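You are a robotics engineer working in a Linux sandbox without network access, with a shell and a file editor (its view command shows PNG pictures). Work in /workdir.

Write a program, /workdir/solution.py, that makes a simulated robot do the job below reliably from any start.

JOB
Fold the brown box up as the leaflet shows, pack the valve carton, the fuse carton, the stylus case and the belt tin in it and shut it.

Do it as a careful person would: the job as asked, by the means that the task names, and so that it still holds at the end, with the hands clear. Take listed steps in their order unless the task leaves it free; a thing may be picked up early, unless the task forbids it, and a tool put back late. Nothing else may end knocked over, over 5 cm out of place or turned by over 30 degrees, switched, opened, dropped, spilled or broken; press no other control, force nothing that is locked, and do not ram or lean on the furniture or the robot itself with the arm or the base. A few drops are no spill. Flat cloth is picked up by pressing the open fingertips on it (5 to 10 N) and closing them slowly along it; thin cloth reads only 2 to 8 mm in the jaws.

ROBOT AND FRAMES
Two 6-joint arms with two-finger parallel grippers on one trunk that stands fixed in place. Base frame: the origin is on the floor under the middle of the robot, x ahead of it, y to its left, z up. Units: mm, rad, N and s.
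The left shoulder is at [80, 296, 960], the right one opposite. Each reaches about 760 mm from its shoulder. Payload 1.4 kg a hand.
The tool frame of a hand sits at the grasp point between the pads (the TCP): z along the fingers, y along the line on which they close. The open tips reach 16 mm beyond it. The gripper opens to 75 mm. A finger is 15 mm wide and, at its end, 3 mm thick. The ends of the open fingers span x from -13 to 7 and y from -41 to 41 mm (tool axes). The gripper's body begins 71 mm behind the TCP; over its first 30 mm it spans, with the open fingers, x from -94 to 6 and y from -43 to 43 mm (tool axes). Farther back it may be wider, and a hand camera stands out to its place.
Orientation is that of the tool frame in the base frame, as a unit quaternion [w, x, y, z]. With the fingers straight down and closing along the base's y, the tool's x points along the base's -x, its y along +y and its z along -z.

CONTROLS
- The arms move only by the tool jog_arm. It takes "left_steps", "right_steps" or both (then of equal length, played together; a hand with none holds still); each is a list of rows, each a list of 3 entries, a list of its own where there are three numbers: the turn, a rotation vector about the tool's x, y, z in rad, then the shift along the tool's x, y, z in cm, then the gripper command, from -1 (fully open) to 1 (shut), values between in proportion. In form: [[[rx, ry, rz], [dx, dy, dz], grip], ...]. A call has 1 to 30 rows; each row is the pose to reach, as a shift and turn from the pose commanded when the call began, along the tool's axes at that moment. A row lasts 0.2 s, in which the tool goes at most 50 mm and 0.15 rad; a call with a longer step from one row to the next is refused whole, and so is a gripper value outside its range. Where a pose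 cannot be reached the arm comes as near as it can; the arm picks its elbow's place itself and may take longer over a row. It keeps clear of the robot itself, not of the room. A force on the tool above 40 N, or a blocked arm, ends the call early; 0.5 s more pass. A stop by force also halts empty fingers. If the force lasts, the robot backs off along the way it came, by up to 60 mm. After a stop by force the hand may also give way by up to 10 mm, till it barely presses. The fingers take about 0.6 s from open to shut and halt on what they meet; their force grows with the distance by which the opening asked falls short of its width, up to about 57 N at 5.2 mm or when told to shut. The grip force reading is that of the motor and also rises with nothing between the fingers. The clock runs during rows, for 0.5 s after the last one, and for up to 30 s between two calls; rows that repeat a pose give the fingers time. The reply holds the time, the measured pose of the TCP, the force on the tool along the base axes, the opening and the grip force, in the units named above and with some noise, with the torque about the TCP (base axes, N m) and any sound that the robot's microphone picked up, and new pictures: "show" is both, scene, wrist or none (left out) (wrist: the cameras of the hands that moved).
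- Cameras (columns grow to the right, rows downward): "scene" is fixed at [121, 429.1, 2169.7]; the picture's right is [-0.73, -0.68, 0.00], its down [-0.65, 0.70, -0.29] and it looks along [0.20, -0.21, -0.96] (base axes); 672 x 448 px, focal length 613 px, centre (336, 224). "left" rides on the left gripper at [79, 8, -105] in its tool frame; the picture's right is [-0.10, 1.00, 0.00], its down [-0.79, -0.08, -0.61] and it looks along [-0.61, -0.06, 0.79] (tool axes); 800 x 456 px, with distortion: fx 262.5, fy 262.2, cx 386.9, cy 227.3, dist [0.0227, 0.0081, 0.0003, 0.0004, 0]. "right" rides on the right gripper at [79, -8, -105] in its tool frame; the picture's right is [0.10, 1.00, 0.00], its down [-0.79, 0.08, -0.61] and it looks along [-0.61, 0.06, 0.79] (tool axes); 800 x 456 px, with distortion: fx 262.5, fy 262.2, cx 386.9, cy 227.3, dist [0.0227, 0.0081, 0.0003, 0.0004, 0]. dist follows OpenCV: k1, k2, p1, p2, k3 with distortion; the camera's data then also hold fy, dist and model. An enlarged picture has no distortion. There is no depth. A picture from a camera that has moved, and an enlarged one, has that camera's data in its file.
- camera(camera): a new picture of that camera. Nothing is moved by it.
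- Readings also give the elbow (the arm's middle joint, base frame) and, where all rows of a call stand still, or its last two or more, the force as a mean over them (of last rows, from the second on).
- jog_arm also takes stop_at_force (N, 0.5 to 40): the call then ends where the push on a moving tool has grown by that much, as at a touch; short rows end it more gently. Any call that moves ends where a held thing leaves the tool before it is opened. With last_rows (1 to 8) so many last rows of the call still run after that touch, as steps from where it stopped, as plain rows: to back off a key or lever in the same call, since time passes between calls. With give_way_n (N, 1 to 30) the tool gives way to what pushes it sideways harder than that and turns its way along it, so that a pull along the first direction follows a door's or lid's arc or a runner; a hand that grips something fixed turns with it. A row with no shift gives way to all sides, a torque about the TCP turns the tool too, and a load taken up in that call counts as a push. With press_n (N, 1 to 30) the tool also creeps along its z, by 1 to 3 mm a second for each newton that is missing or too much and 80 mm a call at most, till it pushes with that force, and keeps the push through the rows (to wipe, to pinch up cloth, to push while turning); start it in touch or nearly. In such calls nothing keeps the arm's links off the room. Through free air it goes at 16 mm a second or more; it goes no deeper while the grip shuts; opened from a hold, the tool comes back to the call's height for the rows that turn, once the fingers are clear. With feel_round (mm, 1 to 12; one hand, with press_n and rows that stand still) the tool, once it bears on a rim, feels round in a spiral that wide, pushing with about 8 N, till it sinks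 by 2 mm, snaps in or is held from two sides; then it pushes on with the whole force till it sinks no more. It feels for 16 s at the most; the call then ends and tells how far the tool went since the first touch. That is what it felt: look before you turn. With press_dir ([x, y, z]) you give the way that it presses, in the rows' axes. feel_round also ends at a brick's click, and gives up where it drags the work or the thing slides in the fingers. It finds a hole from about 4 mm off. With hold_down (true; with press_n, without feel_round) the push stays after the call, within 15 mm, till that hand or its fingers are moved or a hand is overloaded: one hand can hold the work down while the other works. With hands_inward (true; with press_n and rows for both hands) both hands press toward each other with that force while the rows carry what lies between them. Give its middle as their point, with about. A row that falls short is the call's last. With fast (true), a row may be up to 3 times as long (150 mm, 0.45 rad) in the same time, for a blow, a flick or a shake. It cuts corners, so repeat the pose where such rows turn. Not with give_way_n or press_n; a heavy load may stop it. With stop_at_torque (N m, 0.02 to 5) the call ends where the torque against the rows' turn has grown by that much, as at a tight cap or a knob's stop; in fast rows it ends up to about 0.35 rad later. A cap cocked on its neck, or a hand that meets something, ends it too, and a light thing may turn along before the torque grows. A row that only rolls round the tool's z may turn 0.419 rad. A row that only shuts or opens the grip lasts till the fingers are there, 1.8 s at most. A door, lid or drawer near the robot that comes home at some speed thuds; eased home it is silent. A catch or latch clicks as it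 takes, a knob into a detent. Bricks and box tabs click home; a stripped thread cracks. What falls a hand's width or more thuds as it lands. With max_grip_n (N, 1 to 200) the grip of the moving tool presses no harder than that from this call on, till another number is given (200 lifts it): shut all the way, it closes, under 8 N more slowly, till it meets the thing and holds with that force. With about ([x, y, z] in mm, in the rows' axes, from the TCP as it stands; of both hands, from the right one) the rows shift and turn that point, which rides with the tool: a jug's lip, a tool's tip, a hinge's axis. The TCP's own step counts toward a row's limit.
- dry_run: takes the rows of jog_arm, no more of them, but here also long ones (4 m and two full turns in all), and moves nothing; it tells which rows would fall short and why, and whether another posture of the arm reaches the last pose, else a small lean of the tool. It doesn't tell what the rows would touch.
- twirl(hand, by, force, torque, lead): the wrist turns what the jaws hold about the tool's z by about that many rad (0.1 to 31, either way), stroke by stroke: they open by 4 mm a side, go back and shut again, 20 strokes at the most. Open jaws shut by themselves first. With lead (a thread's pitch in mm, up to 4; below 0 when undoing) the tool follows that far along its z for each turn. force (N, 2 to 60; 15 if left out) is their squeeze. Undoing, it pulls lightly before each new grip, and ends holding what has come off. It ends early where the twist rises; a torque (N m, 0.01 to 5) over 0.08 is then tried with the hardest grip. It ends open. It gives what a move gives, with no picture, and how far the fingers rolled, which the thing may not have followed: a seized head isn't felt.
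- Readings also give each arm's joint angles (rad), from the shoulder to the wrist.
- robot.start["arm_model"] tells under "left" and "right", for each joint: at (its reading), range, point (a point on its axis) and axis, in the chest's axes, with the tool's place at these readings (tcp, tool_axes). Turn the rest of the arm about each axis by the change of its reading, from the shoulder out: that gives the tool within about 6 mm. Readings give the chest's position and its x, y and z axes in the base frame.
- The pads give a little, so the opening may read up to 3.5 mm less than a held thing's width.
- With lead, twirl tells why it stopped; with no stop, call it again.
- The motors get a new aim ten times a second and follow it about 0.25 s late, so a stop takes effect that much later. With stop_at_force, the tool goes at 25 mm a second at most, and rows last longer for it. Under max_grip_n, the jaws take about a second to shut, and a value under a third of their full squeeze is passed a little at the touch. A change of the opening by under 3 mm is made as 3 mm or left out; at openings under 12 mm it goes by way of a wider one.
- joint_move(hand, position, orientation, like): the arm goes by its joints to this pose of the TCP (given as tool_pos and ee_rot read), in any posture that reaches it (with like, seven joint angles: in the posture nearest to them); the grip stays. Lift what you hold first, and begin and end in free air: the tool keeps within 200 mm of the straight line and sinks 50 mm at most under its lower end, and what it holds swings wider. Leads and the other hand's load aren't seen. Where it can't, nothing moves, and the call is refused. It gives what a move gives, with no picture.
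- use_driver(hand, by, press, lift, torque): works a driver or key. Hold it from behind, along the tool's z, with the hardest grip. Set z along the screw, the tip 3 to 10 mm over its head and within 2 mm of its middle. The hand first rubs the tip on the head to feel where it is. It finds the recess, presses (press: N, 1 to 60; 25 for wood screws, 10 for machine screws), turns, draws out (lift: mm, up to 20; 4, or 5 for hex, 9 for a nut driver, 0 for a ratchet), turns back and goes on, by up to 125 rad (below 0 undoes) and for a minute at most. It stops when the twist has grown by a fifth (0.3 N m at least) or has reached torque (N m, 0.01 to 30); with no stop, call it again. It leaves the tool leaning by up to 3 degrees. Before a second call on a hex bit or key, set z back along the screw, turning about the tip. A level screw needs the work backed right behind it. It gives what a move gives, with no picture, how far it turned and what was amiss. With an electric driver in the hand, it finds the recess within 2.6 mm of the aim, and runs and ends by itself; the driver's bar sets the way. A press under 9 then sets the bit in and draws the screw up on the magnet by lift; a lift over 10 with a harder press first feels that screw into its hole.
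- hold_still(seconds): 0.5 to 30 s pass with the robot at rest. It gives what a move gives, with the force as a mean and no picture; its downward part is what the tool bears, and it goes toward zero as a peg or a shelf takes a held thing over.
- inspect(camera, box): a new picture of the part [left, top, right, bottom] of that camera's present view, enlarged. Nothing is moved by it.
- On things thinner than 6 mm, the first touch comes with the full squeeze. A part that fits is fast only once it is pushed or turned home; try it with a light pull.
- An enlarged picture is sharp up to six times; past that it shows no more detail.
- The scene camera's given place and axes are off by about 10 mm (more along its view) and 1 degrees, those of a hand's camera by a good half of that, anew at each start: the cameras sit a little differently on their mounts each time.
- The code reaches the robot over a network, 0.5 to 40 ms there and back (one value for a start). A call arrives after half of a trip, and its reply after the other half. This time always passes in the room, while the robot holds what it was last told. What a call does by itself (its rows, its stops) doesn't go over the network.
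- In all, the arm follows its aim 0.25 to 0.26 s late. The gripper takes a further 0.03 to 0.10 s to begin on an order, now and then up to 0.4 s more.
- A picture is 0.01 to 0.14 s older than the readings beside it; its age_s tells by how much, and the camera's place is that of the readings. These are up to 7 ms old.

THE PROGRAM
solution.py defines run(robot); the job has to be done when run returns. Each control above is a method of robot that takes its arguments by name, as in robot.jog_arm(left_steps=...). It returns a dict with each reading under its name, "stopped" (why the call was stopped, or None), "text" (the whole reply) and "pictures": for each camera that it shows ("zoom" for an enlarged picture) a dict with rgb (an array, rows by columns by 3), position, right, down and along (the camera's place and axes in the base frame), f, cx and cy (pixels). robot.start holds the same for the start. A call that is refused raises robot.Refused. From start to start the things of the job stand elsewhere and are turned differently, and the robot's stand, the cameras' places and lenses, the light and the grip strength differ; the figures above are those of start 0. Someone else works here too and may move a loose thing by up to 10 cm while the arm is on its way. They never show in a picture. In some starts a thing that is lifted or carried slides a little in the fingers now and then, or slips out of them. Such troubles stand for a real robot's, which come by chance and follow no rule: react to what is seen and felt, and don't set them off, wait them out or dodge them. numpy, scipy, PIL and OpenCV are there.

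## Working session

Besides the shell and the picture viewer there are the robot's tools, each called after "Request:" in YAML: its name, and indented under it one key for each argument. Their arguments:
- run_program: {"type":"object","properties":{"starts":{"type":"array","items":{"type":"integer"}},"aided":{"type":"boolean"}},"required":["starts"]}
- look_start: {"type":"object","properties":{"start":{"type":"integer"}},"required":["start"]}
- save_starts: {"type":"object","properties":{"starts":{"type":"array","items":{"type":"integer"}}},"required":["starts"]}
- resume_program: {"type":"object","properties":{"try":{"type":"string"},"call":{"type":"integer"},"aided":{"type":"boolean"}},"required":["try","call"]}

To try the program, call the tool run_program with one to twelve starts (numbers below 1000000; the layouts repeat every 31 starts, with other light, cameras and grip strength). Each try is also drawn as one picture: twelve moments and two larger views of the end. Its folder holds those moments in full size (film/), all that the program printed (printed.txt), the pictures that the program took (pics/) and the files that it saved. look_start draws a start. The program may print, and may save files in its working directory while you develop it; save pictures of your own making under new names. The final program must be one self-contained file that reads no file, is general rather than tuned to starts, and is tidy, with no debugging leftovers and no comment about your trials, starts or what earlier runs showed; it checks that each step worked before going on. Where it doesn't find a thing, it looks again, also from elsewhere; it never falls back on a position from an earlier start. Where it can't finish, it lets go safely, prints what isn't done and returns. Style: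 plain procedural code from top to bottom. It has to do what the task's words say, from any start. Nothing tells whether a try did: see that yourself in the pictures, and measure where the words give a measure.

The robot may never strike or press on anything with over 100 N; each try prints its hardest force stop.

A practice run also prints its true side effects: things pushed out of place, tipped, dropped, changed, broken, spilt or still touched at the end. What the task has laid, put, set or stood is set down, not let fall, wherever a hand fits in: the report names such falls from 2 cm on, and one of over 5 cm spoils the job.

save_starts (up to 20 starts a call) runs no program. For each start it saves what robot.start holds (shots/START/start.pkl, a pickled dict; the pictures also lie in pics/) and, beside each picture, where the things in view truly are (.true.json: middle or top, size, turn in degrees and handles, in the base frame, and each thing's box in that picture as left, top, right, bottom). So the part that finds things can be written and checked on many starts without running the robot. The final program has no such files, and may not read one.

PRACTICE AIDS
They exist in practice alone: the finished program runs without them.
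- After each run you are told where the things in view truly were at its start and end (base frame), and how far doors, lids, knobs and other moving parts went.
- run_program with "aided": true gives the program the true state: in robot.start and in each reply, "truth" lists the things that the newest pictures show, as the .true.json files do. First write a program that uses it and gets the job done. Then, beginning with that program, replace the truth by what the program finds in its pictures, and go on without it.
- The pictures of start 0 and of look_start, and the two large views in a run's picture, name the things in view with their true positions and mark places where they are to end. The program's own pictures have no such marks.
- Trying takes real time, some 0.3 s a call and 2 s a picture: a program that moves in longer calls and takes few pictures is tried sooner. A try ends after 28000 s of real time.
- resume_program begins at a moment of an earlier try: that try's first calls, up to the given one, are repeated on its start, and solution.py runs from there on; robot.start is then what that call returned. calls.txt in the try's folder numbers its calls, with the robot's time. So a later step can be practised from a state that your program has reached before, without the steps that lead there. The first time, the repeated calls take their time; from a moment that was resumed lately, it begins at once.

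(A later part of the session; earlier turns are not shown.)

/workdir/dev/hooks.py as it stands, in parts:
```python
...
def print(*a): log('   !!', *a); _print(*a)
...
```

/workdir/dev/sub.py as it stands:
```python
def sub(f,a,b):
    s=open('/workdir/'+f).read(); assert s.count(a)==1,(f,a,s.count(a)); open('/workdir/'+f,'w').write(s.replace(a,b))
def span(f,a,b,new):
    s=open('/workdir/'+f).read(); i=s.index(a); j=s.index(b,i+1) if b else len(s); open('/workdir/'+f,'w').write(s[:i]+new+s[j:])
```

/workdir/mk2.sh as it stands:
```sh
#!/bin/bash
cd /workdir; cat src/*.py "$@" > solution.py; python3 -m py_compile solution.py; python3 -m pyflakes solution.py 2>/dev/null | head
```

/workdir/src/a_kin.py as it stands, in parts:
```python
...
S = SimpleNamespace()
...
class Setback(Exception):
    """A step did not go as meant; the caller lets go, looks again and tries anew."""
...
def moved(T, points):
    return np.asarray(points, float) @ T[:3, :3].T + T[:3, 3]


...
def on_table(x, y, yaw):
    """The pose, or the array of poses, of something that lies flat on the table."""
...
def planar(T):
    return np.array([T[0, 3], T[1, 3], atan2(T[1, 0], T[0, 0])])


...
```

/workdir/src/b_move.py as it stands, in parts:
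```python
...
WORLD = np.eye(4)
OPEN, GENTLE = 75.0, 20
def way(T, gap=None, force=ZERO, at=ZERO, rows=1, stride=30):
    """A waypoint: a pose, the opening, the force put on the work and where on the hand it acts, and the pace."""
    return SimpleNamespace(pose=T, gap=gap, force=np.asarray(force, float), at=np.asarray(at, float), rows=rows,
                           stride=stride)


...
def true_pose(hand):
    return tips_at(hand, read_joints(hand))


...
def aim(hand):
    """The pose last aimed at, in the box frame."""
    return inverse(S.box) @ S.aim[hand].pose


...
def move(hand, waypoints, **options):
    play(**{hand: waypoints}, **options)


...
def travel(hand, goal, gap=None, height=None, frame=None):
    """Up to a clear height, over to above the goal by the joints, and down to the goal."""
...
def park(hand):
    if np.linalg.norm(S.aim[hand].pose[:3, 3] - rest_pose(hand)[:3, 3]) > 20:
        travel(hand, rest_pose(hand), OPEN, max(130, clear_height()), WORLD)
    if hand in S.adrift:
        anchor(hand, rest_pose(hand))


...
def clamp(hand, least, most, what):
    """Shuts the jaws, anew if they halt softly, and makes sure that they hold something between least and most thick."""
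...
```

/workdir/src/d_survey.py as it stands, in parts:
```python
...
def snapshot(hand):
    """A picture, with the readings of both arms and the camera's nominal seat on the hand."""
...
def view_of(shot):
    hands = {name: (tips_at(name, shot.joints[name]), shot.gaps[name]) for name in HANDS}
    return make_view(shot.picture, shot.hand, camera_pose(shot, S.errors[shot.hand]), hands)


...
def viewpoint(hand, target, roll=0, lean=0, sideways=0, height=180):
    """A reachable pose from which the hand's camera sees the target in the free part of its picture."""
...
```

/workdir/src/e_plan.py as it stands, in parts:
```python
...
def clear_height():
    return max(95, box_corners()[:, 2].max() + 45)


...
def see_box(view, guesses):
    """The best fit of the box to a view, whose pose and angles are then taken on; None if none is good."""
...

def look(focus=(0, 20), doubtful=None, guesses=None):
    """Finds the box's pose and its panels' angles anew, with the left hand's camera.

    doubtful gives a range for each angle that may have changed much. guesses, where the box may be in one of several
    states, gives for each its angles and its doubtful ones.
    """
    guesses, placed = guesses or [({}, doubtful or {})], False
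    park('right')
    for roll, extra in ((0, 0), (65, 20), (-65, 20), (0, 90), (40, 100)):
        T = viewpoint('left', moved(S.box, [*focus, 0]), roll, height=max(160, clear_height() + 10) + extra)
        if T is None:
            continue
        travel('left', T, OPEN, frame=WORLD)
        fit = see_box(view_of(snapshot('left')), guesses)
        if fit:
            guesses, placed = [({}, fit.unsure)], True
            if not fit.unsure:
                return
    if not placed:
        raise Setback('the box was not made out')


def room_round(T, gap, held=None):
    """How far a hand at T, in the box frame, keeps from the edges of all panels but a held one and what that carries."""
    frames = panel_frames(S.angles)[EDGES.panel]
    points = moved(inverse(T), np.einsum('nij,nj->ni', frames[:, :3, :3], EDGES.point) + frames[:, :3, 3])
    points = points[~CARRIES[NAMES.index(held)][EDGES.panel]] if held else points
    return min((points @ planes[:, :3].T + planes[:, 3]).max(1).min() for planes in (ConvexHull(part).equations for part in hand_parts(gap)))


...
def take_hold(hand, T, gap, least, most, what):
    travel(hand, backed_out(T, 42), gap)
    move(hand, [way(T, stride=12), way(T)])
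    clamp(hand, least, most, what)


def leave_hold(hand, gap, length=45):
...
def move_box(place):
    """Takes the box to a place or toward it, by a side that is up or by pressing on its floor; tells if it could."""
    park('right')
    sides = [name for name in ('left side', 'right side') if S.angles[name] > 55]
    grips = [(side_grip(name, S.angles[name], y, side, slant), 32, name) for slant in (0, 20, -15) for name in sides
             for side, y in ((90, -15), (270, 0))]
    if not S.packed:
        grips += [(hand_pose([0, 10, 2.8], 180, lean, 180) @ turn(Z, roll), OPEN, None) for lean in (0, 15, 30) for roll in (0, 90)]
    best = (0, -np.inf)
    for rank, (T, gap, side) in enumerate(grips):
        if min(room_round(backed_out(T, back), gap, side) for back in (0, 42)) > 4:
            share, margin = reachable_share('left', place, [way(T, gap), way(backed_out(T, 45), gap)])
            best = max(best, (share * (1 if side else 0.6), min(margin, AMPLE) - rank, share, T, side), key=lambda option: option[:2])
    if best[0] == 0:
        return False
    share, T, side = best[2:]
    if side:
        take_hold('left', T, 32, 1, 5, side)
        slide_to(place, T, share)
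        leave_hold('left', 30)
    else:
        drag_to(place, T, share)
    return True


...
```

```bash
cd /workdir && python3 - <<'E'
exec(open('dev/sub.py').read())
sub('src/e_plan.py',"""    move(hand, [way(T, stride=12), way(T)])
    clamp(""","""    move(hand, [way(T, stride=12), way(T)])
    if np.linalg.norm((true_pose(hand) - S.aim[hand].pose)[:3, 3]) > 14:
        raise Setback(f'the {hand} hand met something on its way to the {what}')
    clamp(""")
sub('src/e_plan.py',"""    sides = [name for name in ('left side', 'right side') if S.angles[name] > 55]
""","""    uncovered = S.angles['back wall'] + S.angles['lid'] < 125
    sides = [name for name in ('left side', 'right side') if S.angles[name] > 55 and uncovered]
""")
span('src/e_plan.py','def look(focus','def room_round','''def look_from(postures, focus, guesses):
    """Looks at the box from one posture after another until no angle is left in doubt; tells if it was made out."""
    placed = False
    for roll, extra in postures:
        T = viewpoint('left', moved(S.box, [*focus, 0]), roll, height=max(160, clear_height() + 10) + extra)
        if T is None:
            continue
        travel('left', T, OPEN, frame=WORLD)
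        fit = see_box(view_of(snapshot('left')), guesses)
        if fit:
            guesses, placed = [({}, fit.unsure)], True
            if not fit.unsure:
                break
    return placed


def look(focus=(0, 20), doubtful=None, guesses=None):
    """Finds the box's pose and its panels' angles anew with the left hand's camera: where it was, or else anywhere.

    doubtful gives a range for each angle that may have changed much. guesses, where the box may be in one of several
    states, gives for each its angles and its doubtful ones.
    """
    guesses, last = guesses or [({}, doubtful or {})], S.box
    park('right')
    if look_from([(0, 0), (65, 20), (-65, 20), (0, 90), (40, 100)], focus, guesses):
        return
    for y, twist in ((y, twist) for twist in (0, 45, -45) for y in (220, 400, 40)):
        S.box = on_table(410, y, planar(last)[2] + twist)
        if look_from([(twist, 100)], focus, guesses):
            look_from([(0, 0)], focus, guesses)
            return
    S.box = last
    raise Setback('the box was not made out')


''')
E
python3 dev/mkres.py 102_start62 16 16; cat dev/mkres.py
```

```text
resume 102_start62 call 647
"""mkres.py RUN[@FIRST[:CALL]][,RUN...] FIRST[:CALL] [LAST] [TRIES] [files]: solution.py that goes on from step FIRST of those runs (or from the look at CALL)"""
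import sys,pickle,zlib,base64,glob,os
last=int(sys.argv[3]) if len(sys.argv)>3 else 99
tries=int(sys.argv[4]) if len(sys.argv)>4 else 6
items=[]
for name in sys.argv[1].split(','):
    name,_,own=name.partition('@')
    run=sorted(glob.glob(f'/workdir/runs/{name}*'),key=len)[0];first,_,call=(own or sys.argv[2]).partition(':');first=int(first)
    blob=pickle.load(open(run+'/states.pkl','rb'))[0]['c'+call if call else first]
    st=pickle.loads(zlib.decompress(blob));items.append((first,base64.b64encode(blob)))
    print('resume',os.path.basename(run),'call',st[1])
open('/workdir/dev/resume.py','w').write(f'''
_begin = begin
def begin(robot):
    items = [(first, pickle.loads(zlib.decompress(base64.b64decode(blob)))) for first, blob in {items!r}]
    D.first, (st, D.calls, D.seen, S.reading) = min(items, key=lambda i: sum(np.abs(np.subtract(i[1][3][k], robot.start[k])).sum() for k in ('left_tool_pos', 'right_tool_pos', 'time')))
    vars(S).update(st); S.robot = robot; D.last, D.tries = {last} or D.first, {tries}
    S.packed = dict(vars(S).get('packed', {{}})); vars(S).setdefault('places', {{}}); vars(S).setdefault('grey', {{h: np.array([157., 149, 129]) for h in HANDS}})
    for k, v in NEW_STATE.items(): vars(S).setdefault(k, v)
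''')
os.system('/workdir/mk2.sh dev/hooks.py '+' '.join(sys.argv[5:])+' dev/resume.py')
```

Request:
resume_program:
  try: "102_start62"
  call: 647
  aided: true

```text
start 62: the program ran to its end; ended at 1613 s after 7 calls; force stops 0; side effects: none; picture: runs/103_start62/film.png
truly, at the start (base frame, mm): brown box middle [519.0, 294.0, 741.0], turned 29.0 degrees; valve carton middle [431.0, -19.0, 762.0], turned -90.0 degrees; brown box inside top [519.0, 296.0, 743.0], turned 29.0 degrees; fuse carton middle [498.0, -51.0, 762.0], turned -105.0 degrees; stylus case middle [571.0, -24.0, 760.0], turned -84.0 degrees; belt tin middle [642.0, -61.0, 759.0], turned -96.0 degrees; brown box left side middle [414.0, 236.0, 741.0], turned to 0.0 degrees (shut 90.0, open 0.0); brown box left back ear middle [369.0, 317.0, 741.0], turned to 0.0 degrees (shut 90.0, open 0.0); brown box left front ear middle [460.0, 153.0, 741.0], turned to -0.0 degrees (shut 90.0, open 0.0); brown box left lid wing middle [334.0, 402.0, 741.0], turned to 0.0 degrees (shut 90.0, open 0.0); order board middle [544.0, -41.0, 745.0], turned -96.0 degrees; brown box back wall middle [474.0, 376.0, 741.0], turned to -0.0 degrees (shut 90.0, open 0.0); brown box lid middle [432.0, 453.0, 741.0], turned to -0.0 degrees (shut 90.0, open 0.0); brown box front wall middle [565.0, 213.0, 741.0], turned to -0.0 degrees (shut 90.0, open 0.0); brown box wall top middle [578.0, 189.0, 741.0], turned to -0.0 degrees (shut 90.0, open 0.0); brown box inner wall middle [591.0, 165.0, 741.0], turned to -0.0 degrees (shut 90.0, open 0.0)
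truly, at the end (base frame, mm): brown box middle [409.0, 150.0, 741.0], turned -12.0 degrees; brown box inside top [409.0, 151.0, 743.0], turned -12.0 degrees; brown box left lid wing middle [320.0, 173.0, 768.0], turned to 93.2 degrees (shut 90.0, open 0.0); brown box left side middle [314.0, 170.0, 766.0], turned to 89.7 degrees (shut 90.0, open 0.0); brown box back wall middle [423.0, 218.0, 766.0], turned to 87.6 degrees (shut 90.0, open 0.0); brown box lid middle [410.0, 157.0, 786.0], turned to 95.4 degrees (shut 90.0, open 0.0); brown box left front ear middle [329.0, 99.0, 766.0], turned to 89.6 degrees (shut 90.0, open 0.0); brown box wall top middle [395.0, 85.0, 790.0], turned to 88.0 degrees (shut 90.0, open 0.0); brown box lid flap middle [397.0, 93.0, 763.0], turned to 84.2 degrees (shut 90.0, open 0.0); brown box inner wall middle [396.0, 89.0, 766.0], turned to 91.2 degrees (shut 90.0, open 0.0); brown box front wall middle [394.0, 82.0, 766.0], turned to 89.4 degrees (shut 90.0, open 0.0); brown box right side middle [503.0, 130.0, 766.0], turned to 89.7 degrees (shut 90.0, open 0.0); putty tin middle [620.0, -275.0, 757.0], turned -100.0 degrees
truly, parts that move: brown box left side turns from 90 (shut) to 0 (open) degrees: 0 at the start, 0 to 89.7 on the way, 89.7 at the end; brown box left back ear turns from 90 (shut) to 0 (open) degrees: 0 at the start, 0 to 92.3 on the way, 89.4 at the end; brown box left front ear turns from 90 (shut) to 0 (open) degrees: -0 at the start, -0 to 90 on the way, 89.6 at the end; brown box left lid wing turns from 90 (shut) to 0 (open) degrees: 0 at the start, 0 to 93.7 on the way, 93.2 at the end; brown box back wall turns from 90 (shut) to 0 (open) degrees: -0 at the start, -0 to 90.5 on the way, 87.6 at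 the end; brown box lid turns from 90 (shut) to 0 (open) degrees: -0 at the start, -0 to 95.4 on the way, 95.4 at the end; brown box front wall turns from 90 (shut) to 0 (open) degrees: -0 at the start, -0 to 90.6 on the way, 89.4 at the end; brown box wall top turns from 90 (shut) to 0 (open) degrees: -0 at the start, -0 to 88.7 on the way, 88 at the end
16:6 real 82s cpu 3s
```

```bash
cd /workdir && ./mk2.sh dev/hooks.py && python3 -c "
print([(s,s%31) for s in [1000,2001,3002,4003,5004,6005,7006,8007,9008,10009,11010,12011]])"
```

```text
[(1000, 8), (2001, 17), (3002, 26), (4003, 4), (5004, 13), (6005, 22), (7006, 0), (8007, 9), (9008, 18), (10009, 27), (11010, 5), (12011, 14)]
```

Request:
run_program:
  starts: [1000,2001,3002,4003,5004,6005,7006,8007,9008,10009,11010,12011]

```text
start 1000: the program ran to its end; ended at 1419 s after 548 calls; force stops 0; side effects: spares box front is still touched; picture: runs/104_start1000/film.png
truly, at the start (base frame, mm): brown box middle [425.0, 156.0, 741.0], turned -23.0 degrees; valve carton middle [550.0, -174.0, 762.0], turned 110.0 degrees; brown box inside top [426.0, 157.0, 743.0], turned -23.0 degrees; fuse carton middle [476.0, -167.0, 762.0], turned 95.0 degrees; stylus case middle [416.0, -217.0, 760.0], turned 116.0 degrees; belt tin middle [336.0, -206.0, 759.0], turned 104.0 degrees; brown box left front ear middle [277.0, 117.0, 741.0], turned to -0.0 degrees (shut 90.0, open 0.0); brown box wall top middle [377.0, 45.0, 741.0], turned to -0.0 degrees (shut 90.0, open 0.0); brown box inner wall middle [366.0, 20.0, 741.0], turned to -0.0 degrees (shut 90.0, open 0.0); brown box front wall middle [388.0, 70.0, 741.0], turned to -0.0 degrees (shut 90.0, open 0.0); brown box left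 side middle [314.0, 204.0, 741.0], turned to 0.0 degrees (shut 90.0, open 0.0); putty tin middle [520.0, -425.0, 757.0], turned -100.0 degrees; brown box left back ear middle [351.0, 289.0, 741.0], turned to 0.0 degrees (shut 90.0, open 0.0); brown box right front ear middle [498.0, 21.0, 741.0], turned to -0.0 degrees (shut 90.0, open 0.0); brown box back wall middle [462.0, 241.0, 741.0], turned to -0.0 degrees (shut 90.0, open 0.0); brown box right side middle [536.0, 108.0, 741.0], turned to 0.0 degrees (shut 90.0, open 0.0)
truly, at the end (base frame, mm): brown box middle [348.0, 128.0, 741.0], turned -12.0 degrees; valve carton middle [269.0, 16.0, 752.0], turned 0.0 degrees; brown box inside top [348.0, 129.0, 743.0], turned -12.0 degrees; fuse carton middle [476.0, -167.0, 762.0], turned 95.0 degrees; belt tin middle [336.0, -206.0, 759.0], turned 104.0 degrees; brown box left front ear middle [268.0, 77.0, 766.0], turned to 89.6 degrees (shut 90.0, open 0.0); brown box front wall middle [334.0, 60.0, 766.0], turned to 89.4 degrees (shut 90.0, open 0.0); brown box wall top middle [334.0, 63.0, 790.0], turned to 87.0 degrees (shut 90.0, open 0.0); brown box inner wall middle [335.0, 67.0, 766.0], turned to 92.2 degrees (shut 90.0, open 0.0); brown box left side middle [253.0, 147.0, 766.0], turned to 89.0 degrees (shut 90.0, open 0.0); brown box left lid wing middle [290.0, 300.0, 813.0], turned to 93.2 degrees (shut 90.0, open 0.0); brown box lid flap middle [391.0, 340.0, 854.0], turned to 53.5 degrees (shut 90.0, open 0.0); brown box right side middle [442.0, 108.0, 766.0], turned to 89.0 degrees (shut 90.0, open 0.0); brown box left back ear middle [293.0, 211.0, 766.0], turned to 80.3 degrees (shut 90.0, open 0.0); brown box back wall middle [366.0, 217.0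, 750.0], turned to 21.3 degrees (shut 90.0, open 0.0); brown box right back ear middle [431.0, 182.0, 766.0], turned to 80.3 degrees (shut 90.0, open 0.0)
truly, parts that move: brown box left front ear turns from 90 (shut) to 0 (open) degrees: -0 at the start, -2.4 to 139.6 on the way, 89.6 at the end; brown box wall top turns from 90 (shut) to 0 (open) degrees: -0 at the start, -0.2 to 97.9 on the way, 87 at the end; brown box inner wall turns from 90 (shut) to 0 (open) degrees: -0 at the start, -0 to 104.3 on the way, 92.2 at the end; brown box front wall turns from 90 (shut) to 0 (open) degrees: -0 at the start, -3.6 to 91.3 on the way, 89.4 at the end; brown box left side turns from 90 (shut) to 0 (open) degrees: 0 at the start, 0 to 136.6 on the way, 89 at the end; brown box left back ear turns from 90 (shut) to 0 (open) degrees: 0 at the start, -2.3 to 139.9 on the way, 80.3 at the end; brown box right front ear turns from 90 (shut) to 0 (open) degrees: -0 at the start, -2.6 to 140.5 on the way, 89.6 at the end; brown box back wall turns from 90 (shut) to 0 (open) degrees: -0 at the start, -0.9 to 85.5 on the way, 21.3 at the end
 row 1 (row 1: the arm would meet the other arm; short by 15.0 mm and 0.0 rad)
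While trying to pack the valve carton: the valve carton lies where the hand cannot take it
While trying to pack the valve carton: the right hand did not get hold of the valve carton
While getting clear: the right arm does not reach [274.  25. 775.]
While getting clear: the right arm does not reach [279.  29. 801.]
While getting clear: the right arm does not reach [281.  29. 770.]
While trying to pack the valve carton: the valve carton lies where the hand cannot take it
While trying to pack the valve carton: the valve carton lies where the hand cannot take it
While trying to pack the valve carton: the valve carton lies where the hand cannot take it
While trying to pack the valve carton: the valve carton lies where the hand cannot take it
While trying to pack the valve carton: the right hand did not get hold of the valve carton
While trying to pack the valve carton: the right hand did not get hold of the valve carton
While getting clear: the right arm does not reach [284.  28. 798.]
While getting clear: the right arm does not reach [285.  16. 814.]
While getting clear: the right arm does not reach [295.  16. 776.]
While trying to pack the valve carton: the right arm does not reach [275.  16. 822.]
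While getting clear: the right arm does not reach [284.  28. 798.]
While getting clear: the right arm does not reach [285.  16. 814.]
While getting clear: the right arm does not reach [295.  16. 776.]
While trying to pack the valve carton: the right arm does not reach [275.  16. 822.]
While getting clear: the right arm does not reach [284.  28. 798.]
While getting clear: the right arm does not reach [285.  16. 814.]
While getting clear: the right arm does not reach [295.  16. 776.]
While trying to pack the valve carton: the right arm does not reach [275.  16. 822.]
While getting clear: the right arm does not reach [284.  28. 798.]
While getting clear: the right arm does not reach [285.  16. 814.]
While getting clear: the right arm does not reach [295.  16. 776.]
While getting clear: the right arm does not reach [284.  28. 798.]
While getting clear: the right arm does not reach [285.  16. 814.]
While getting clear: the right arm does not reach [295.  16. 776.]
Not done: pack the valve carton; pack the fuse carton; pack the stylus case; pack the belt tin; shut the lid; press the lid and the tabs home.
0:37 1:27 2:31 3:59 4:33 5:48 6:4 7:35 8:67 9:24 10:25 11:152 FAILED real 1331s cpu 209s

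start 2001: the program ran to its end; ended at 1241 s after 488 calls; force stops 0; side effects: none; picture: runs/104_start2001/film.png
truly, at the start (base frame, mm): brown box middle [508.0, 149.0, 741.0], turned 14.0 degrees; valve carton middle [352.0, -202.0, 762.0], turned -82.0 degrees; brown box inside top [508.0, 151.0, 743.0], turned 14.0 degrees; fuse carton middle [422.0, -225.0, 762.0], turned -97.0 degrees; stylus case middle [491.0, -188.0, 760.0], turned -76.0 degrees; belt tin middle [567.0, -215.0, 759.0], turned -88.0 degrees; brown box left side middle [391.0, 120.0, 741.0], turned to 0.0 degrees (shut 90.0, open 0.0); brown box left front ear middle [414.0, 28.0, 741.0], turned to -0.0 degrees (shut 90.0, open 0.0); brown box left back ear middle [369.0, 210.0, 741.0], turned to 0.0 degrees (shut 90.0, open 0.0); order board middle [467.0, -209.0, 745.0], turned -88.0 degrees; brown box front wall middle [531.0, 58.0, 741.0], turned to -0.0 degrees (shut 90.0, open 0.0); brown box wall top middle [537.0, 32.0, 741.0], turned to -0.0 degrees (shut 90.0, open 0.0); brown box left lid wing middle [357.0, 301.0, 741.0], turned to 0.0 degrees (shut 90.0, open 0.0); brown box back wall middle [486.0, 240.0, 741.0], turned to -0.0 degrees (shut 90.0, open 0.0); brown box inner wall middle [544.0, 6.0, 741.0], turned to -0.0 degrees (shut 90.0, open 0.0); brown box lid middle [465.0, 325.0, 741.0], turned to -0.0 degrees (shut 90.0, open 0.0)
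truly, at the end (base frame, mm): brown box middle [389.0, 17.0, 741.0], turned -12.0 degrees; brown box inside top [389.0, 19.0, 743.0], turned -12.0 degrees; order board middle [467.0, -209.0, 745.0], turned -88.0 degrees; brown box left back ear middle [334.0, 96.0, 766.0], turned to 89.4 degrees (shut 90.0, open 0.0); brown box back wall middle [403.0, 86.0, 766.0], turned to 87.6 degrees (shut 90.0, open 0.0); putty tin middle [570.0, -425.0, 757.0], turned -100.0 degrees; brown box wall top middle [376.0, -48.0, 789.0], turned to 92.8 degrees (shut 90.0, open 0.0); brown box left lid wing middle [301.0, 40.0, 768.0], turned to 95.1 degrees (shut 90.0, open 0.0); brown box left side middle [294.0, 36.0, 766.0], turned to 89.8 degrees (shut 90.0, open 0.0); brown box front wall middle [375.0, -51.0, 766.0], turned to 89.4 degrees (shut 90.0, open 0.0); brown box inner wall middle [377.0, -44.0, 766.0], turned to 86.4 degrees (shut 90.0, open 0.0); brown box lid middle [390.0, 24.0, 786.0], turned to 95.4 degrees (shut 90.0, open 0.0)
truly, parts that move: brown box left side turns from 90 (shut) to 0 (open) degrees: 0 at the start, 0 to 136.5 on the way, 89.8 at the end; brown box left front ear turns from 90 (shut) to 0 (open) degrees: -0 at the start, -2.3 to 139.1 on the way, 89.6 at the end; brown box left back ear turns from 90 (shut) to 0 (open) degrees: 0 at the start, -2.3 to 139.9 on the way, 89.4 at the end; brown box front wall turns from 90 (shut) to 0 (open) degrees: -0 at the start, -4 to 91.2 on the way, 89.4 at the end; brown box wall top turns from 90 (shut) to 0 (open) degrees: -0 at the start, -0.1 to 97.7 on the way, 92.8 at the end; brown box left lid wing turns from 90 (shut) to 0 (open) degrees: 0 at the start, 0 to 171.4 on the way, 95.1 at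 the end; brown box back wall turns from 90 (shut) to 0 (open) degrees: -0 at the start, -0.8 to 90.5 on the way, 87.6 at the end; brown box inner wall turns from 90 (shut) to 0 (open) degrees: -0 at the start, -0 to 102.8 on the way, 86.4 at the end
0:37 1:35 2:37 3:59 4:32 5:47 6:4 7:36 8:72 9:20 10:25 11:24 12:14 13:12 14:12 15:15 16:6 real 1172s cpu 119s

start 3002: the program ran to its end; ended at 1373 s after 554 calls; force stops 1, the hardest at 40 N; side effects: none; picture: runs/104_start3002/film.png
truly, at the start (base frame, mm): brown box middle [357.0, 230.0, 741.0], turned -8.0 degrees; valve carton middle [281.0, -64.0, 762.0], turned -83.0 degrees; brown box inside top [357.0, 232.0, 743.0], turned -8.0 degrees; fuse carton middle [351.0, -88.0, 762.0], turned -98.0 degrees; stylus case middle [420.0, -52.0, 760.0], turned -77.0 degrees; belt tin middle [496.0, -81.0, 759.0], turned -89.0 degrees; brown box front wall middle [344.0, 138.0, 741.0], turned to -0.0 degrees (shut 90.0, open 0.0); brown box left side middle [237.0, 247.0, 741.0], turned to 0.0 degrees (shut 90.0, open 0.0); brown box wall top middle [340.0, 110.0, 741.0], turned to -0.0 degrees (shut 90.0, open 0.0); brown box left front ear middle [224.0, 153.0, 741.0], turned to -0.0 degrees (shut 90.0, open 0.0); brown box back wall middle [370.0, 322.0, 741.0], turned to -0.0 degrees (shut 90.0, open 0.0); brown box inner wall middle [336.0, 84.0, 741.0], turned to -0.0 degrees (shut 90.0, open 0.0); brown box left back ear middle [250.0, 339.0, 741.0], turned to 0.0 degrees (shut 90.0, open 0.0); brown box right side middle [476.0, 213.0, 741.0], turned to 0.0 degrees (shut 90.0, open 0.0); brown box right front ear middle [463.0, 119.0, 741.0], turned to -0.0 degrees (shut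 90.0, open 0.0); brown box right back ear middle [489.0, 305.0, 741.0], turned to 0.0 degrees (shut 90.0, open 0.0)
truly, at the end (base frame, mm): brown box middle [376.0, 130.0, 741.0], turned -11.0 degrees; brown box inside top [376.0, 132.0, 743.0], turned -11.0 degrees; brown box left lid wing middle [287.0, 153.0, 768.0], turned to 92.5 degrees (shut 90.0, open 0.0); brown box back wall middle [389.0, 199.0, 766.0], turned to 87.5 degrees (shut 90.0, open 0.0); brown box left side middle [281.0, 149.0, 766.0], turned to 89.7 degrees (shut 90.0, open 0.0); putty tin middle [470.0, -325.0, 757.0], turned -100.0 degrees; brown box lid middle [377.0, 137.0, 786.0], turned to 95.3 degrees (shut 90.0, open 0.0); brown box left front ear middle [297.0, 79.0, 766.0], turned to 89.6 degrees (shut 90.0, open 0.0); brown box wall top middle [363.0, 66.0, 789.0], turned to 92.2 degrees (shut 90.0, open 0.0); brown box lid flap middle [365.0, 74.0, 763.0], turned to 84.2 degrees (shut 90.0, open 0.0); brown box inner wall middle [364.0, 69.0, 766.0], turned to 87.0 degrees (shut 90.0, open 0.0); brown box front wall middle [363.0, 62.0, 766.0], turned to 89.4 degrees (shut 90.0, open 0.0); record brush middle [565.0, -325.0, 759.0], turned -8.0 degrees; brown box right side middle [471.0, 112.0, 766.0], turned to 89.7 degrees (shut 90.0, open 0.0); order board middle [396.0, -72.0, 745.0], turned -89.0 degrees; wooden case middle [575.0, -490.0, 755.0], turned -90.0 degrees
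truly, parts that move: brown box front wall turns from 90 (shut) to 0 (open) degrees: -0 at the start, -1.4 to 91.3 on the way, 89.4 at the end; brown box left side turns from 90 (shut) to 0 (open) degrees: 0 at the start, 0 to 136.6 on the way, 89.7 at the end; brown box wall top turns from 90 (shut) to 0 (open) degrees: -0 at the start, -0.1 to 98.3 on the way, 92.2 at the end; brown box left front ear turns from 90 (shut) to 0 (open) degrees: -0 at the start, -2.5 to 139.4 on the way, 89.6 at the end; brown box back wall turns from 90 (shut) to 0 (open) degrees: -0 at the start, -1.2 to 90.5 on the way, 87.5 at the end; brown box inner wall turns from 90 (shut) to 0 (open) degrees: -0 at the start, -0 to 106.9 on the way, 87 at the end; brown box left back ear turns from 90 (shut) to 0 (open) degrees: 0 at the start, -2.4 to 139.7 on the way, 89.4 at the end; brown box right side turns from 90 (shut) to 0 (open) degrees: 0 at the start, 0 to 137.4 on the way, 89.7 at the end
While trying to fold the left side up: a move ended early: stopped in row 5 (left hand): the force on the tool passed its limit at 40 N (the readings are from after the stop); the commanded pose is now the measured one
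While trying to fold the left wing: the left hand did not get hold of the left lid wing
While trying to pack the fuse carton: the box was not made out from above it
0:37 1:69 2:47 3:59 4:29 5:56 6:4 7:59 8:45 9:20 10:25 11:24 12:33 13:12 14:13 15:15 16:6 real 1297s cpu 153s

start 4003: the program ran to its end; ended at 1666 s after 661 calls; force stops 0; side effects: none; picture: runs/104_start4003/film.png
truly, at the start (base frame, mm): brown box middle [544.0, 254.0, 741.0], turned 30.0 degrees; valve carton middle [428.0, -56.0, 762.0], turned -118.0 degrees; brown box inside top [543.0, 255.0, 743.0], turned 30.0 degrees; fuse carton middle [472.0, -115.0, 762.0], turned -133.0 degrees; stylus case middle [550.0, -125.0, 760.0], turned -112.0 degrees; belt tin middle [596.0, -192.0, 759.0], turned -124.0 degrees; brown box left side middle [439.0, 194.0, 741.0], turned to 0.0 degrees (shut 90.0, open 0.0); brown box left back ear middle [393.0, 275.0, 741.0], turned to 0.0 degrees (shut 90.0, open 0.0); brown box left front ear middle [486.0, 112.0, 741.0], turned to -0.0 degrees (shut 90.0, open 0.0); brown box left lid wing middle [357.0, 360.0, 741.0], turned to 0.0 degrees (shut 90.0, open 0.0); brown box back wall middle [498.0, 335.0, 741.0], turned to -0.0 degrees (shut 90.0, open 0.0); brown box front wall middle [590.0, 173.0, 741.0], turned to -0.0 degrees (shut 90.0, open 0.0); brown box lid middle [454.0, 411.0, 741.0], turned to -0.0 degrees (shut 90.0, open 0.0); brown box wall top middle [603.0, 149.0, 741.0], turned to -0.0 degrees (shut 90.0, open 0.0); brown box inner wall middle [617.0, 125.0, 741.0], turned to -0.0 degrees (shut 90.0, open 0.0); brown box lid flap middle [413.0, 484.0, 741.0], turned to 0.0 degrees (shut 90.0, open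 0.0)
truly, at the end (base frame, mm): brown box middle [410.0, 146.0, 741.0], turned -12.0 degrees; brown box inside top [411.0, 147.0, 743.0], turned -12.0 degrees; brown box left lid wing middle [322.0, 169.0, 768.0], turned to 91.7 degrees (shut 90.0, open 0.0); brown box left side middle [316.0, 165.0, 766.0], turned to 89.7 degrees (shut 90.0, open 0.0); brown box back wall middle [424.0, 214.0, 766.0], turned to 87.5 degrees (shut 90.0, open 0.0); brown box lid middle [412.0, 153.0, 787.0], turned to 95.1 degrees (shut 90.0, open 0.0); brown box wall top middle [397.0, 81.0, 790.0], turned to 87.3 degrees (shut 90.0, open 0.0); brown box lid flap middle [398.0, 89.0, 764.0], turned to 83.8 degrees (shut 90.0, open 0.0); brown box inner wall middle [398.0, 85.0, 766.0], turned to 92.5 degrees (shut 90.0, open 0.0); brown box front wall middle [396.0, 78.0, 766.0], turned to 89.4 degrees (shut 90.0, open 0.0); brown box right side middle [505.0, 126.0, 766.0], turned to 89.7 degrees (shut 90.0, open 0.0); order board middle [518.0, -128.0, 745.0], turned -124.0 degrees; putty tin middle [620.0, -325.0, 757.0], turned -100.0 degrees
truly, parts that move: brown box left side turns from 90 (shut) to 0 (open) degrees: 0 at the start, 0 to 136.2 on the way, 89.7 at the end; brown box left back ear turns from 90 (shut) to 0 (open) degrees: 0 at the start, -1.7 to 140.9 on the way, 89.4 at the end; brown box left front ear turns from 90 (shut) to 0 (open) degrees: -0 at the start, -1.7 to 139.1 on the way, 89.6 at the end; brown box left lid wing turns from 90 (shut) to 0 (open) degrees: 0 at the start, 0 to 166 on the way, 91.7 at the end; brown box back wall turns from 90 (shut) to 0 (open) degrees: -0 at the start, -0.6 to 90.5 on the way, 87.5 at the end; brown box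 front wall turns from 90 (shut) to 0 (open) degrees: -0 at the start, -4.2 to 91.3 on the way, 89.4 at the end; brown box lid turns from 90 (shut) to 0 (open) degrees: -0 at the start, -0.3 to 95.1 on the way, 95.1 at the end; brown box wall top turns from 90 (shut) to 0 (open) degrees: -0 at the start, -0.2 to 96.5 on the way, 87.3 at the end
While trying to fold the right wing: the left hand did not get hold of the right lid wing
0:38 1:52 2:81 3:59 4:29 5:47 6:4 7:52 8:106 9:35 10:53 11:24 12:22 13:16 14:12 15:24 16:6 real 1460s cpu 143s

start 5004: the program ran to its end; ended at 1246 s after 489 calls; force stops 0; side effects: none; picture: runs/104_start5004/film.png
truly, at the start (base frame, mm): brown box middle [435.0, 200.0, 741.0], turned 39.0 degrees; valve carton middle [363.0, -157.0, 762.0], turned -87.0 degrees; brown box inside top [434.0, 201.0, 743.0], turned 39.0 degrees; fuse carton middle [432.0, -186.0, 762.0], turned -102.0 degrees; stylus case middle [503.0, -155.0, 760.0], turned -81.0 degrees; belt tin middle [577.0, -189.0, 759.0], turned -93.0 degrees; brown box left side middle [341.0, 124.0, 741.0], turned to 0.0 degrees (shut 90.0, open 0.0); brown box left back ear middle [283.0, 196.0, 741.0], turned to 0.0 degrees (shut 90.0, open 0.0); brown box left front ear middle [400.0, 50.0, 741.0], turned to -0.0 degrees (shut 90.0, open 0.0); brown box back wall middle [376.0, 273.0, 741.0], turned to -0.0 degrees (shut 90.0, open 0.0); brown box left lid wing middle [233.0, 274.0, 741.0], turned to 0.0 degrees (shut 90.0, open 0.0); brown box front wall middle [493.0, 127.0, 741.0], turned to -0.0 degrees (shut 90.0, open 0.0); brown box wall top middle [510.0, 106.0, 741.0], turned to -0.0 degrees (shut 90.0, open 0.0); brown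 box lid middle [321.0, 341.0, 741.0], turned to -0.0 degrees (shut 90.0, open 0.0); brown box inner wall middle [527.0, 85.0, 741.0], turned to -0.0 degrees (shut 90.0, open 0.0); brown box right side middle [529.0, 276.0, 741.0], turned to -0.0 degrees (shut 90.0, open 0.0)
truly, at the end (base frame, mm): brown box middle [388.0, 105.0, 741.0], turned 2.0 degrees; brown box inside top [388.0, 107.0, 743.0], turned 2.0 degrees; brown box left back ear middle [316.0, 168.0, 766.0], turned to 89.4 degrees (shut 90.0, open 0.0); brown box back wall middle [385.0, 175.0, 766.0], turned to 87.6 degrees (shut 90.0, open 0.0); brown box left lid wing middle [297.0, 107.0, 768.0], turned to 95.1 degrees (shut 90.0, open 0.0); brown box left side middle [291.0, 102.0, 766.0], turned to 89.7 degrees (shut 90.0, open 0.0); brown box lid middle [387.0, 112.0, 786.0], turned to 95.2 degrees (shut 90.0, open 0.0); order board middle [477.0, -174.0, 745.0], turned -93.0 degrees; putty tin middle [570.0, -375.0, 757.0], turned -100.0 degrees; brown box left front ear middle [322.0, 37.0, 766.0], turned to 89.6 degrees (shut 90.0, open 0.0); brown box wall top middle [390.0, 39.0, 790.0], turned to 90.2 degrees (shut 90.0, open 0.0); brown box right side middle [484.0, 108.0, 766.0], turned to 89.7 degrees (shut 90.0, open 0.0); brown box lid flap middle [390.0, 47.0, 764.0], turned to 84.4 degrees (shut 90.0, open 0.0); brown box inner wall middle [390.0, 43.0, 766.0], turned to 89.0 degrees (shut 90.0, open 0.0); brown box front wall middle [390.0, 36.0, 766.0], turned to 89.4 degrees (shut 90.0, open 0.0)
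truly, parts that move: brown box left side turns from 90 (shut) to 0 (open) degrees: 0 at the start, 0 to 136.7 on the way, 89.7 at the end; brown box left back ear turns from 90 (shut) to 0 (open) degrees: 0 at the start, -2.4 to 139.9 on the way, 89.4 at the end; brown box left front ear turns from 90 (shut) to 0 (open) degrees: -0 at the start, -2.3 to 139.5 on the way, 89.6 at the end; brown box back wall turns from 90 (shut) to 0 (open) degrees: -0 at the start, -0.7 to 90.5 on the way, 87.6 at the end; brown box left lid wing turns from 90 (shut) to 0 (open) degrees: 0 at the start, 0 to 170.8 on the way, 95.1 at the end; brown box front wall turns from 90 (shut) to 0 (open) degrees: -0 at the start, -3.6 to 91.4 on the way, 89.4 at the end; brown box wall top turns from 90 (shut) to 0 (open) degrees: -0 at the start, -0.2 to 96.9 on the way, 90.2 at the end; brown box lid turns from 90 (shut) to 0 (open) degrees: -0 at the start, -0.3 to 95.2 on the way, 95.2 at the end
While trying to fold the left side up: the left hand did not get hold of the left side
While trying to fold the left side up: the left hand did not get hold of the left side
0:37 1:58 2:35 3:59 4:31 5:47 6:4 7:35 8:62 9:21 10:25 11:14 12:13 13:12 14:14 15:15 16:6 real 1163s cpu 109s

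start 6005: the program ran to its end; ended at 1242 s after 479 calls; force stops 0; side effects: none; picture: runs/104_start6005/film.png
truly, at the start (base frame, mm): brown box middle [507.0, 144.0, 741.0], turned -23.0 degrees; valve carton middle [597.0, -176.0, 762.0], turned 85.0 degrees; brown box inside top [508.0, 146.0, 743.0], turned -23.0 degrees; fuse carton middle [533.0, -139.0, 762.0], turned 70.0 degrees; stylus case middle [458.0, -160.0, 760.0], turned 91.0 degrees; belt tin middle [390.0, -116.0, 759.0], turned 79.0 degrees; brown box left front ear middle [359.0, 103.0, 741.0], turned to -0.0 degrees (shut 90.0, open 0.0); brown box left side middle [396.0, 191.0, 741.0], turned to 0.0 degrees (shut 90.0, open 0.0); brown box wall top middle [460.0, 33.0, 741.0], turned to -0.0 degrees (shut 90.0, open 0.0); brown box front wall middle [471.0, 58.0, 741.0], turned to -0.0 degrees (shut 90.0, open 0.0); brown box inner wall middle [450.0, 8.0, 741.0], turned to -0.0 degrees (shut 90.0, open 0.0); brown box left back ear middle [432.0, 276.0, 741.0], turned to 0.0 degrees (shut 90.0, open 0.0); brown box back wall middle [543.0, 230.0, 741.0], turned to -0.0 degrees (shut 90.0, open 0.0); brown box right front ear middle [581.0, 10.0, 741.0], turned to -0.0 degrees (shut 90.0, open 0.0); putty tin middle [570.0, -375.0, 757.0], turned -100.0 degrees; brown box left lid wing middle [477.0, 356.0, 741.0], turned to 0.0 degrees (shut 90.0, open 0.0)
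truly, at the end (base frame, mm): brown box middle [384.0, 75.0, 741.0], turned -5.0 degrees; brown box inside top [384.0, 76.0, 743.0], turned -5.0 degrees; brown box left back ear middle [320.0, 146.0, 766.0], turned to 89.4 degrees (shut 90.0, open 0.0); brown box back wall middle [390.0, 144.0, 766.0], turned to 87.6 degrees (shut 90.0, open 0.0); brown box left lid wing middle [295.0, 87.0, 768.0], turned to 96.6 degrees (shut 90.0, open 0.0); brown box left side middle [288.0, 83.0, 766.0], turned to 89.7 degrees (shut 90.0, open 0.0); brown box lid middle [385.0, 82.0, 786.0], turned to 95.4 degrees (shut 90.0, open 0.0); putty tin middle [570.0, -375.0, 757.0], turned -100.0 degrees; order board middle [486.0, -145.0, 745.0], turned 79.0 degrees; brown box left front ear middle [311.0, 15.0, 766.0], turned to 89.6 degrees (shut 90.0, open 0.0); brown box wall top middle [379.0, 9.0, 790.0], turned to 89.1 degrees (shut 90.0, open 0.0); brown box lid flap middle [379.0, 17.0, 763.0], turned to 84.3 degrees (shut 90.0, open 0.0); brown box right side middle [480.0, 66.0, 766.0], turned to 89.7 degrees (shut 90.0, open 0.0); brown box inner wall middle [379.0, 13.0, 766.0], turned to 90.1 degrees (shut 90.0, open 0.0); brown box front wall middle [378.0, 5.0, 766.0], turned to 89.4 degrees (shut 90.0, open 0.0)
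truly, parts that move: brown box left front ear turns from 90 (shut) to 0 (open) degrees: -0 at the start, -2.5 to 139.6 on the way, 89.6 at the end; brown box left side turns from 90 (shut) to 0 (open) degrees: 0 at the start, 0 to 136.8 on the way, 89.7 at the end; brown box wall top turns from 90 (shut) to 0 (open) degrees: -0 at the start, -0.2 to 97.6 on the way, 89.1 at the end; brown box front wall turns from 90 (shut) to 0 (open) degrees: -0 at the start, -3.5 to 91.4 on the way, 89.4 at the end; brown box inner wall turns from 90 (shut) to 0 (open) degrees: -0 at the start, -0 to 106.5 on the way, 90.1 at the end; brown box left back ear turns from 90 (shut) to 0 (open) degrees: 0 at the start, -2.5 to 139.7 on the way, 89.4 at the end; brown box back wall turns from 90 (shut) to 0 (open) degrees: -0 at the start, -0.7 to 90.5 on the way, 87.6 at the end; brown box right front ear turns from 90 (shut) to 0 (open) degrees: -0 at the start, -1.6 to 140.2 on the way, 89.6 at the end
0:37 1:35 2:31 3:59 4:32 5:48 6:4 7:57 8:55 9:24 10:25 11:14 12:12 13:12 14:12 15:15 16:6 real 1160s cpu 110s

start 7006: the program ran to its end; ended at 1346 s after 532 calls; force stops 1, the hardest at 40 N; side effects: none; picture: runs/104_start7006/film.png
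truly, at the start (base frame, mm): brown box middle [519.0, 294.0, 741.0], turned 29.0 degrees; valve carton middle [431.0, -19.0, 762.0], turned -90.0 degrees; brown box inside top [519.0, 296.0, 743.0], turned 29.0 degrees; fuse carton middle [498.0, -51.0, 762.0], turned -105.0 degrees; stylus case middle [571.0, -24.0, 760.0], turned -84.0 degrees; belt tin middle [642.0, -61.0, 759.0], turned -96.0 degrees; brown box left back ear middle [369.0, 317.0, 741.0], turned to 0.0 degrees (shut 90.0, open 0.0); brown box left side middle [414.0, 236.0, 741.0], turned to 0.0 degrees (shut 90.0, open 0.0); brown box left lid wing middle [334.0, 402.0, 741.0], turned to 0.0 degrees (shut 90.0, open 0.0); brown box left front ear middle [460.0, 153.0, 741.0], turned to -0.0 degrees (shut 90.0, open 0.0); brown box back wall middle [474.0, 376.0, 741.0], turned to -0.0 degrees (shut 90.0, open 0.0); brown box lid middle [432.0, 453.0, 741.0], turned to -0.0 degrees (shut 90.0, open 0.0); brown box front wall middle [565.0, 213.0, 741.0], turned to -0.0 degrees (shut 90.0, open 0.0); brown box wall top middle [578.0, 189.0, 741.0], turned to -0.0 degrees (shut 90.0, open 0.0); brown box inner wall middle [591.0, 165.0, 741.0], turned to -0.0 degrees (shut 90.0, open 0.0); brown box lid flap middle [391.0, 526.0, 741.0], turned to 0.0 degrees (shut 90.0, open 0.0)
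truly, at the end (base frame, mm): brown box middle [417.0, 143.0, 741.0], turned -11.0 degrees; brown box inside top [417.0, 145.0, 743.0], turned -11.0 degrees; brown box left lid wing middle [328.0, 166.0, 768.0], turned to 91.0 degrees (shut 90.0, open 0.0); brown box left side middle [322.0, 162.0, 766.0], turned to 89.7 degrees (shut 90.0, open 0.0); brown box back wall middle [431.0, 212.0, 766.0], turned to 87.5 degrees (shut 90.0, open 0.0); brown box lid middle [418.0, 150.0, 786.0], turned to 95.1 degrees (shut 90.0, open 0.0); brown box left front ear middle [338.0, 92.0, 766.0], turned to 89.6 degrees (shut 90.0, open 0.0); brown box wall top middle [404.0, 79.0, 790.0], turned to 88.2 degrees (shut 90.0, open 0.0); brown box lid flap middle [406.0, 87.0, 764.0], turned to 83.9 degrees (shut 90.0, open 0.0); brown box inner wall middle [405.0, 82.0, 766.0], turned to 91.6 degrees (shut 90.0, open 0.0); brown box front wall middle [404.0, 75.0, 766.0], turned to 89.4 degrees (shut 90.0, open 0.0); brown box right side middle [512.0, 125.0, 766.0], turned to 89.7 degrees (shut 90.0, open 0.0); putty tin middle [620.0, -275.0, 757.0], turned -100.0 degrees
truly, parts that move: brown box left back ear turns from 90 (shut) to 0 (open) degrees: 0 at the start, -2.1 to 140 on the way, 89.4 at the end; brown box left side turns from 90 (shut) to 0 (open) degrees: 0 at the start, 0 to 136.3 on the way, 89.7 at the end; brown box left lid wing turns from 90 (shut) to 0 (open) degrees: 0 at the start, 0 to 167 on the way, 91 at the end; brown box left front ear turns from 90 (shut) to 0 (open) degrees: -0 at the start, -2.1 to 139.1 on the way, 89.6 at the end; brown box back wall turns from 90 (shut) to 0 (open) degrees: -0 at the start, -0.6 to 90.6 on the way, 87.5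 at the end; brown box lid turns from 90 (shut) to 0 (open) degrees: -0 at the start, -0.4 to 95.1 on the way, 95.1 at the end; brown box front wall turns from 90 (shut) to 0 (open) degrees: -0 at the start, -3.8 to 91.2 on the way, 89.4 at the end; brown box wall top turns from 90 (shut) to 0 (open) degrees: -0 at the start, -0.1 to 96.5 on the way, 88.2 at the end
While trying to fold the left wing: the left hand did not get hold of the left lid wing
While tipping the tray: a move ended early: stopped in row 23 (left hand): the force on the tool passed its limit at 40 N (the readings are from after the stop); the commanded pose is now the measured one
0:37 1:32 2:39 3:59 4:29 5:49 6:4 7:51 8:89 9:24 10:35 11:24 12:12 13:14 14:12 15:15 16:6 real 1230s cpu 133s

start 8007: the program ran to its end; ended at 1249 s after 441 calls; force stops 0; side effects: none; picture: runs/104_start8007/film.png
truly, at the start (base frame, mm): brown box middle [482.0, 141.0, 741.0], turned -2.0 degrees; valve carton middle [364.0, -198.0, 762.0], turned -78.0 degrees; brown box inside top [482.0, 143.0, 743.0], turned -2.0 degrees; fuse carton middle [436.0, -216.0, 762.0], turned -93.0 degrees; stylus case middle [502.0, -175.0, 760.0], turned -72.0 degrees; belt tin middle [580.0, -197.0, 759.0], turned -84.0 degrees; brown box left side middle [362.0, 145.0, 741.0], turned to 0.0 degrees (shut 90.0, open 0.0); brown box left front ear middle [359.0, 50.0, 741.0], turned to -0.0 degrees (shut 90.0, open 0.0); order board middle [479.0, -197.0, 745.0], turned -84.0 degrees; brown box left back ear middle [365.0, 238.0, 741.0], turned to 0.0 degrees (shut 90.0, open 0.0); brown box front wall middle [479.0, 48.0, 741.0], turned to -0.0 degrees (shut 90.0, open 0.0); brown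 box inner wall middle [478.0, -6.0, 741.0], turned to -0.0 degrees (shut 90.0, open 0.0); brown box wall top middle [478.0, 21.0, 741.0], turned to -0.0 degrees (shut 90.0, open 0.0); brown box back wall middle [485.0, 235.0, 741.0], turned to -0.0 degrees (shut 90.0, open 0.0); brown box left lid wing middle [378.0, 329.0, 741.0], turned to 0.0 degrees (shut 90.0, open 0.0); brown box lid middle [488.0, 323.0, 741.0], turned to -0.0 degrees (shut 90.0, open 0.0)
truly, at the end (base frame, mm): brown box middle [397.0, 152.0, 742.0], turned -9.0 degrees; valve carton middle [364.0, -198.0, 762.0], turned -78.0 degrees; brown box inside top [397.0, 154.0, 743.0], turned -9.0 degrees; fuse carton middle [436.0, -216.0, 762.0], turned -93.0 degrees; stylus case middle [502.0, -175.0, 760.0], turned -72.0 degrees; belt tin middle [580.0, -197.0, 759.0], turned -84.0 degrees; brown box left back ear middle [339.0, 234.0, 766.0], turned to 77.6 degrees (shut 90.0, open 0.0); brown box lid middle [426.0, 331.0, 741.0], turned to 0.0 degrees (shut 90.0, open 0.0); brown box left side middle [301.0, 168.0, 766.0], turned to 88.9 degrees (shut 90.0, open 0.0); brown box lid flap middle [440.0, 413.0, 742.0], turned to 0.4 degrees (shut 90.0, open 0.0); brown box back wall middle [412.0, 244.0, 742.0], turned to -0.0 degrees (shut 90.0, open 0.0); brown box right back ear middle [478.0, 211.0, 766.0], turned to 77.7 degrees (shut 90.0, open 0.0); brown box right lid wing middle [523.0, 318.0, 758.0], turned to 69.6 degrees (shut 90.0, open 0.0); order board middle [479.0, -197.0, 745.0], turned -84.0 degrees; brown box wall top middle [386.0, 87.0, 790.0], turned to 83.1 degrees (shut 90.0, open 0.0); brown box inner wall middle [386.0, 91.0, 767.0], turned to 96.0 degrees (shut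 90.0, open 0.0)
truly, parts that move: brown box left side turns from 90 (shut) to 0 (open) degrees: 0 at the start, 0 to 136.5 on the way, 88.9 at the end; brown box left front ear turns from 90 (shut) to 0 (open) degrees: -0 at the start, -2.1 to 140 on the way, 89.6 at the end; brown box left back ear turns from 90 (shut) to 0 (open) degrees: 0 at the start, -2.2 to 139.4 on the way, 77.6 at the end; brown box front wall turns from 90 (shut) to 0 (open) degrees: -0 at the start, -4.6 to 91.3 on the way, 89.4 at the end; brown box inner wall turns from 90 (shut) to 0 (open) degrees: -0 at the start, -0 to 105.8 on the way, 96 at the end; brown box wall top turns from 90 (shut) to 0 (open) degrees: -0 at the start, -0.1 to 97.6 on the way, 83.1 at the end; brown box back wall turns from 90 (shut) to 0 (open) degrees: -0 at the start, -0.6 to 1.1 on the way, -0 at the end; brown box left lid wing turns from 90 (shut) to 0 (open) degrees: 0 at the start, 0 to 164.9 on the way, 90.9 at the end
Not done: fold the right wing; fold the lid's flap; raise the back wall; pack the valve carton; pack the fuse carton; pack the stylus case; pack the belt tin; shut the lid; press the lid and the tabs home.
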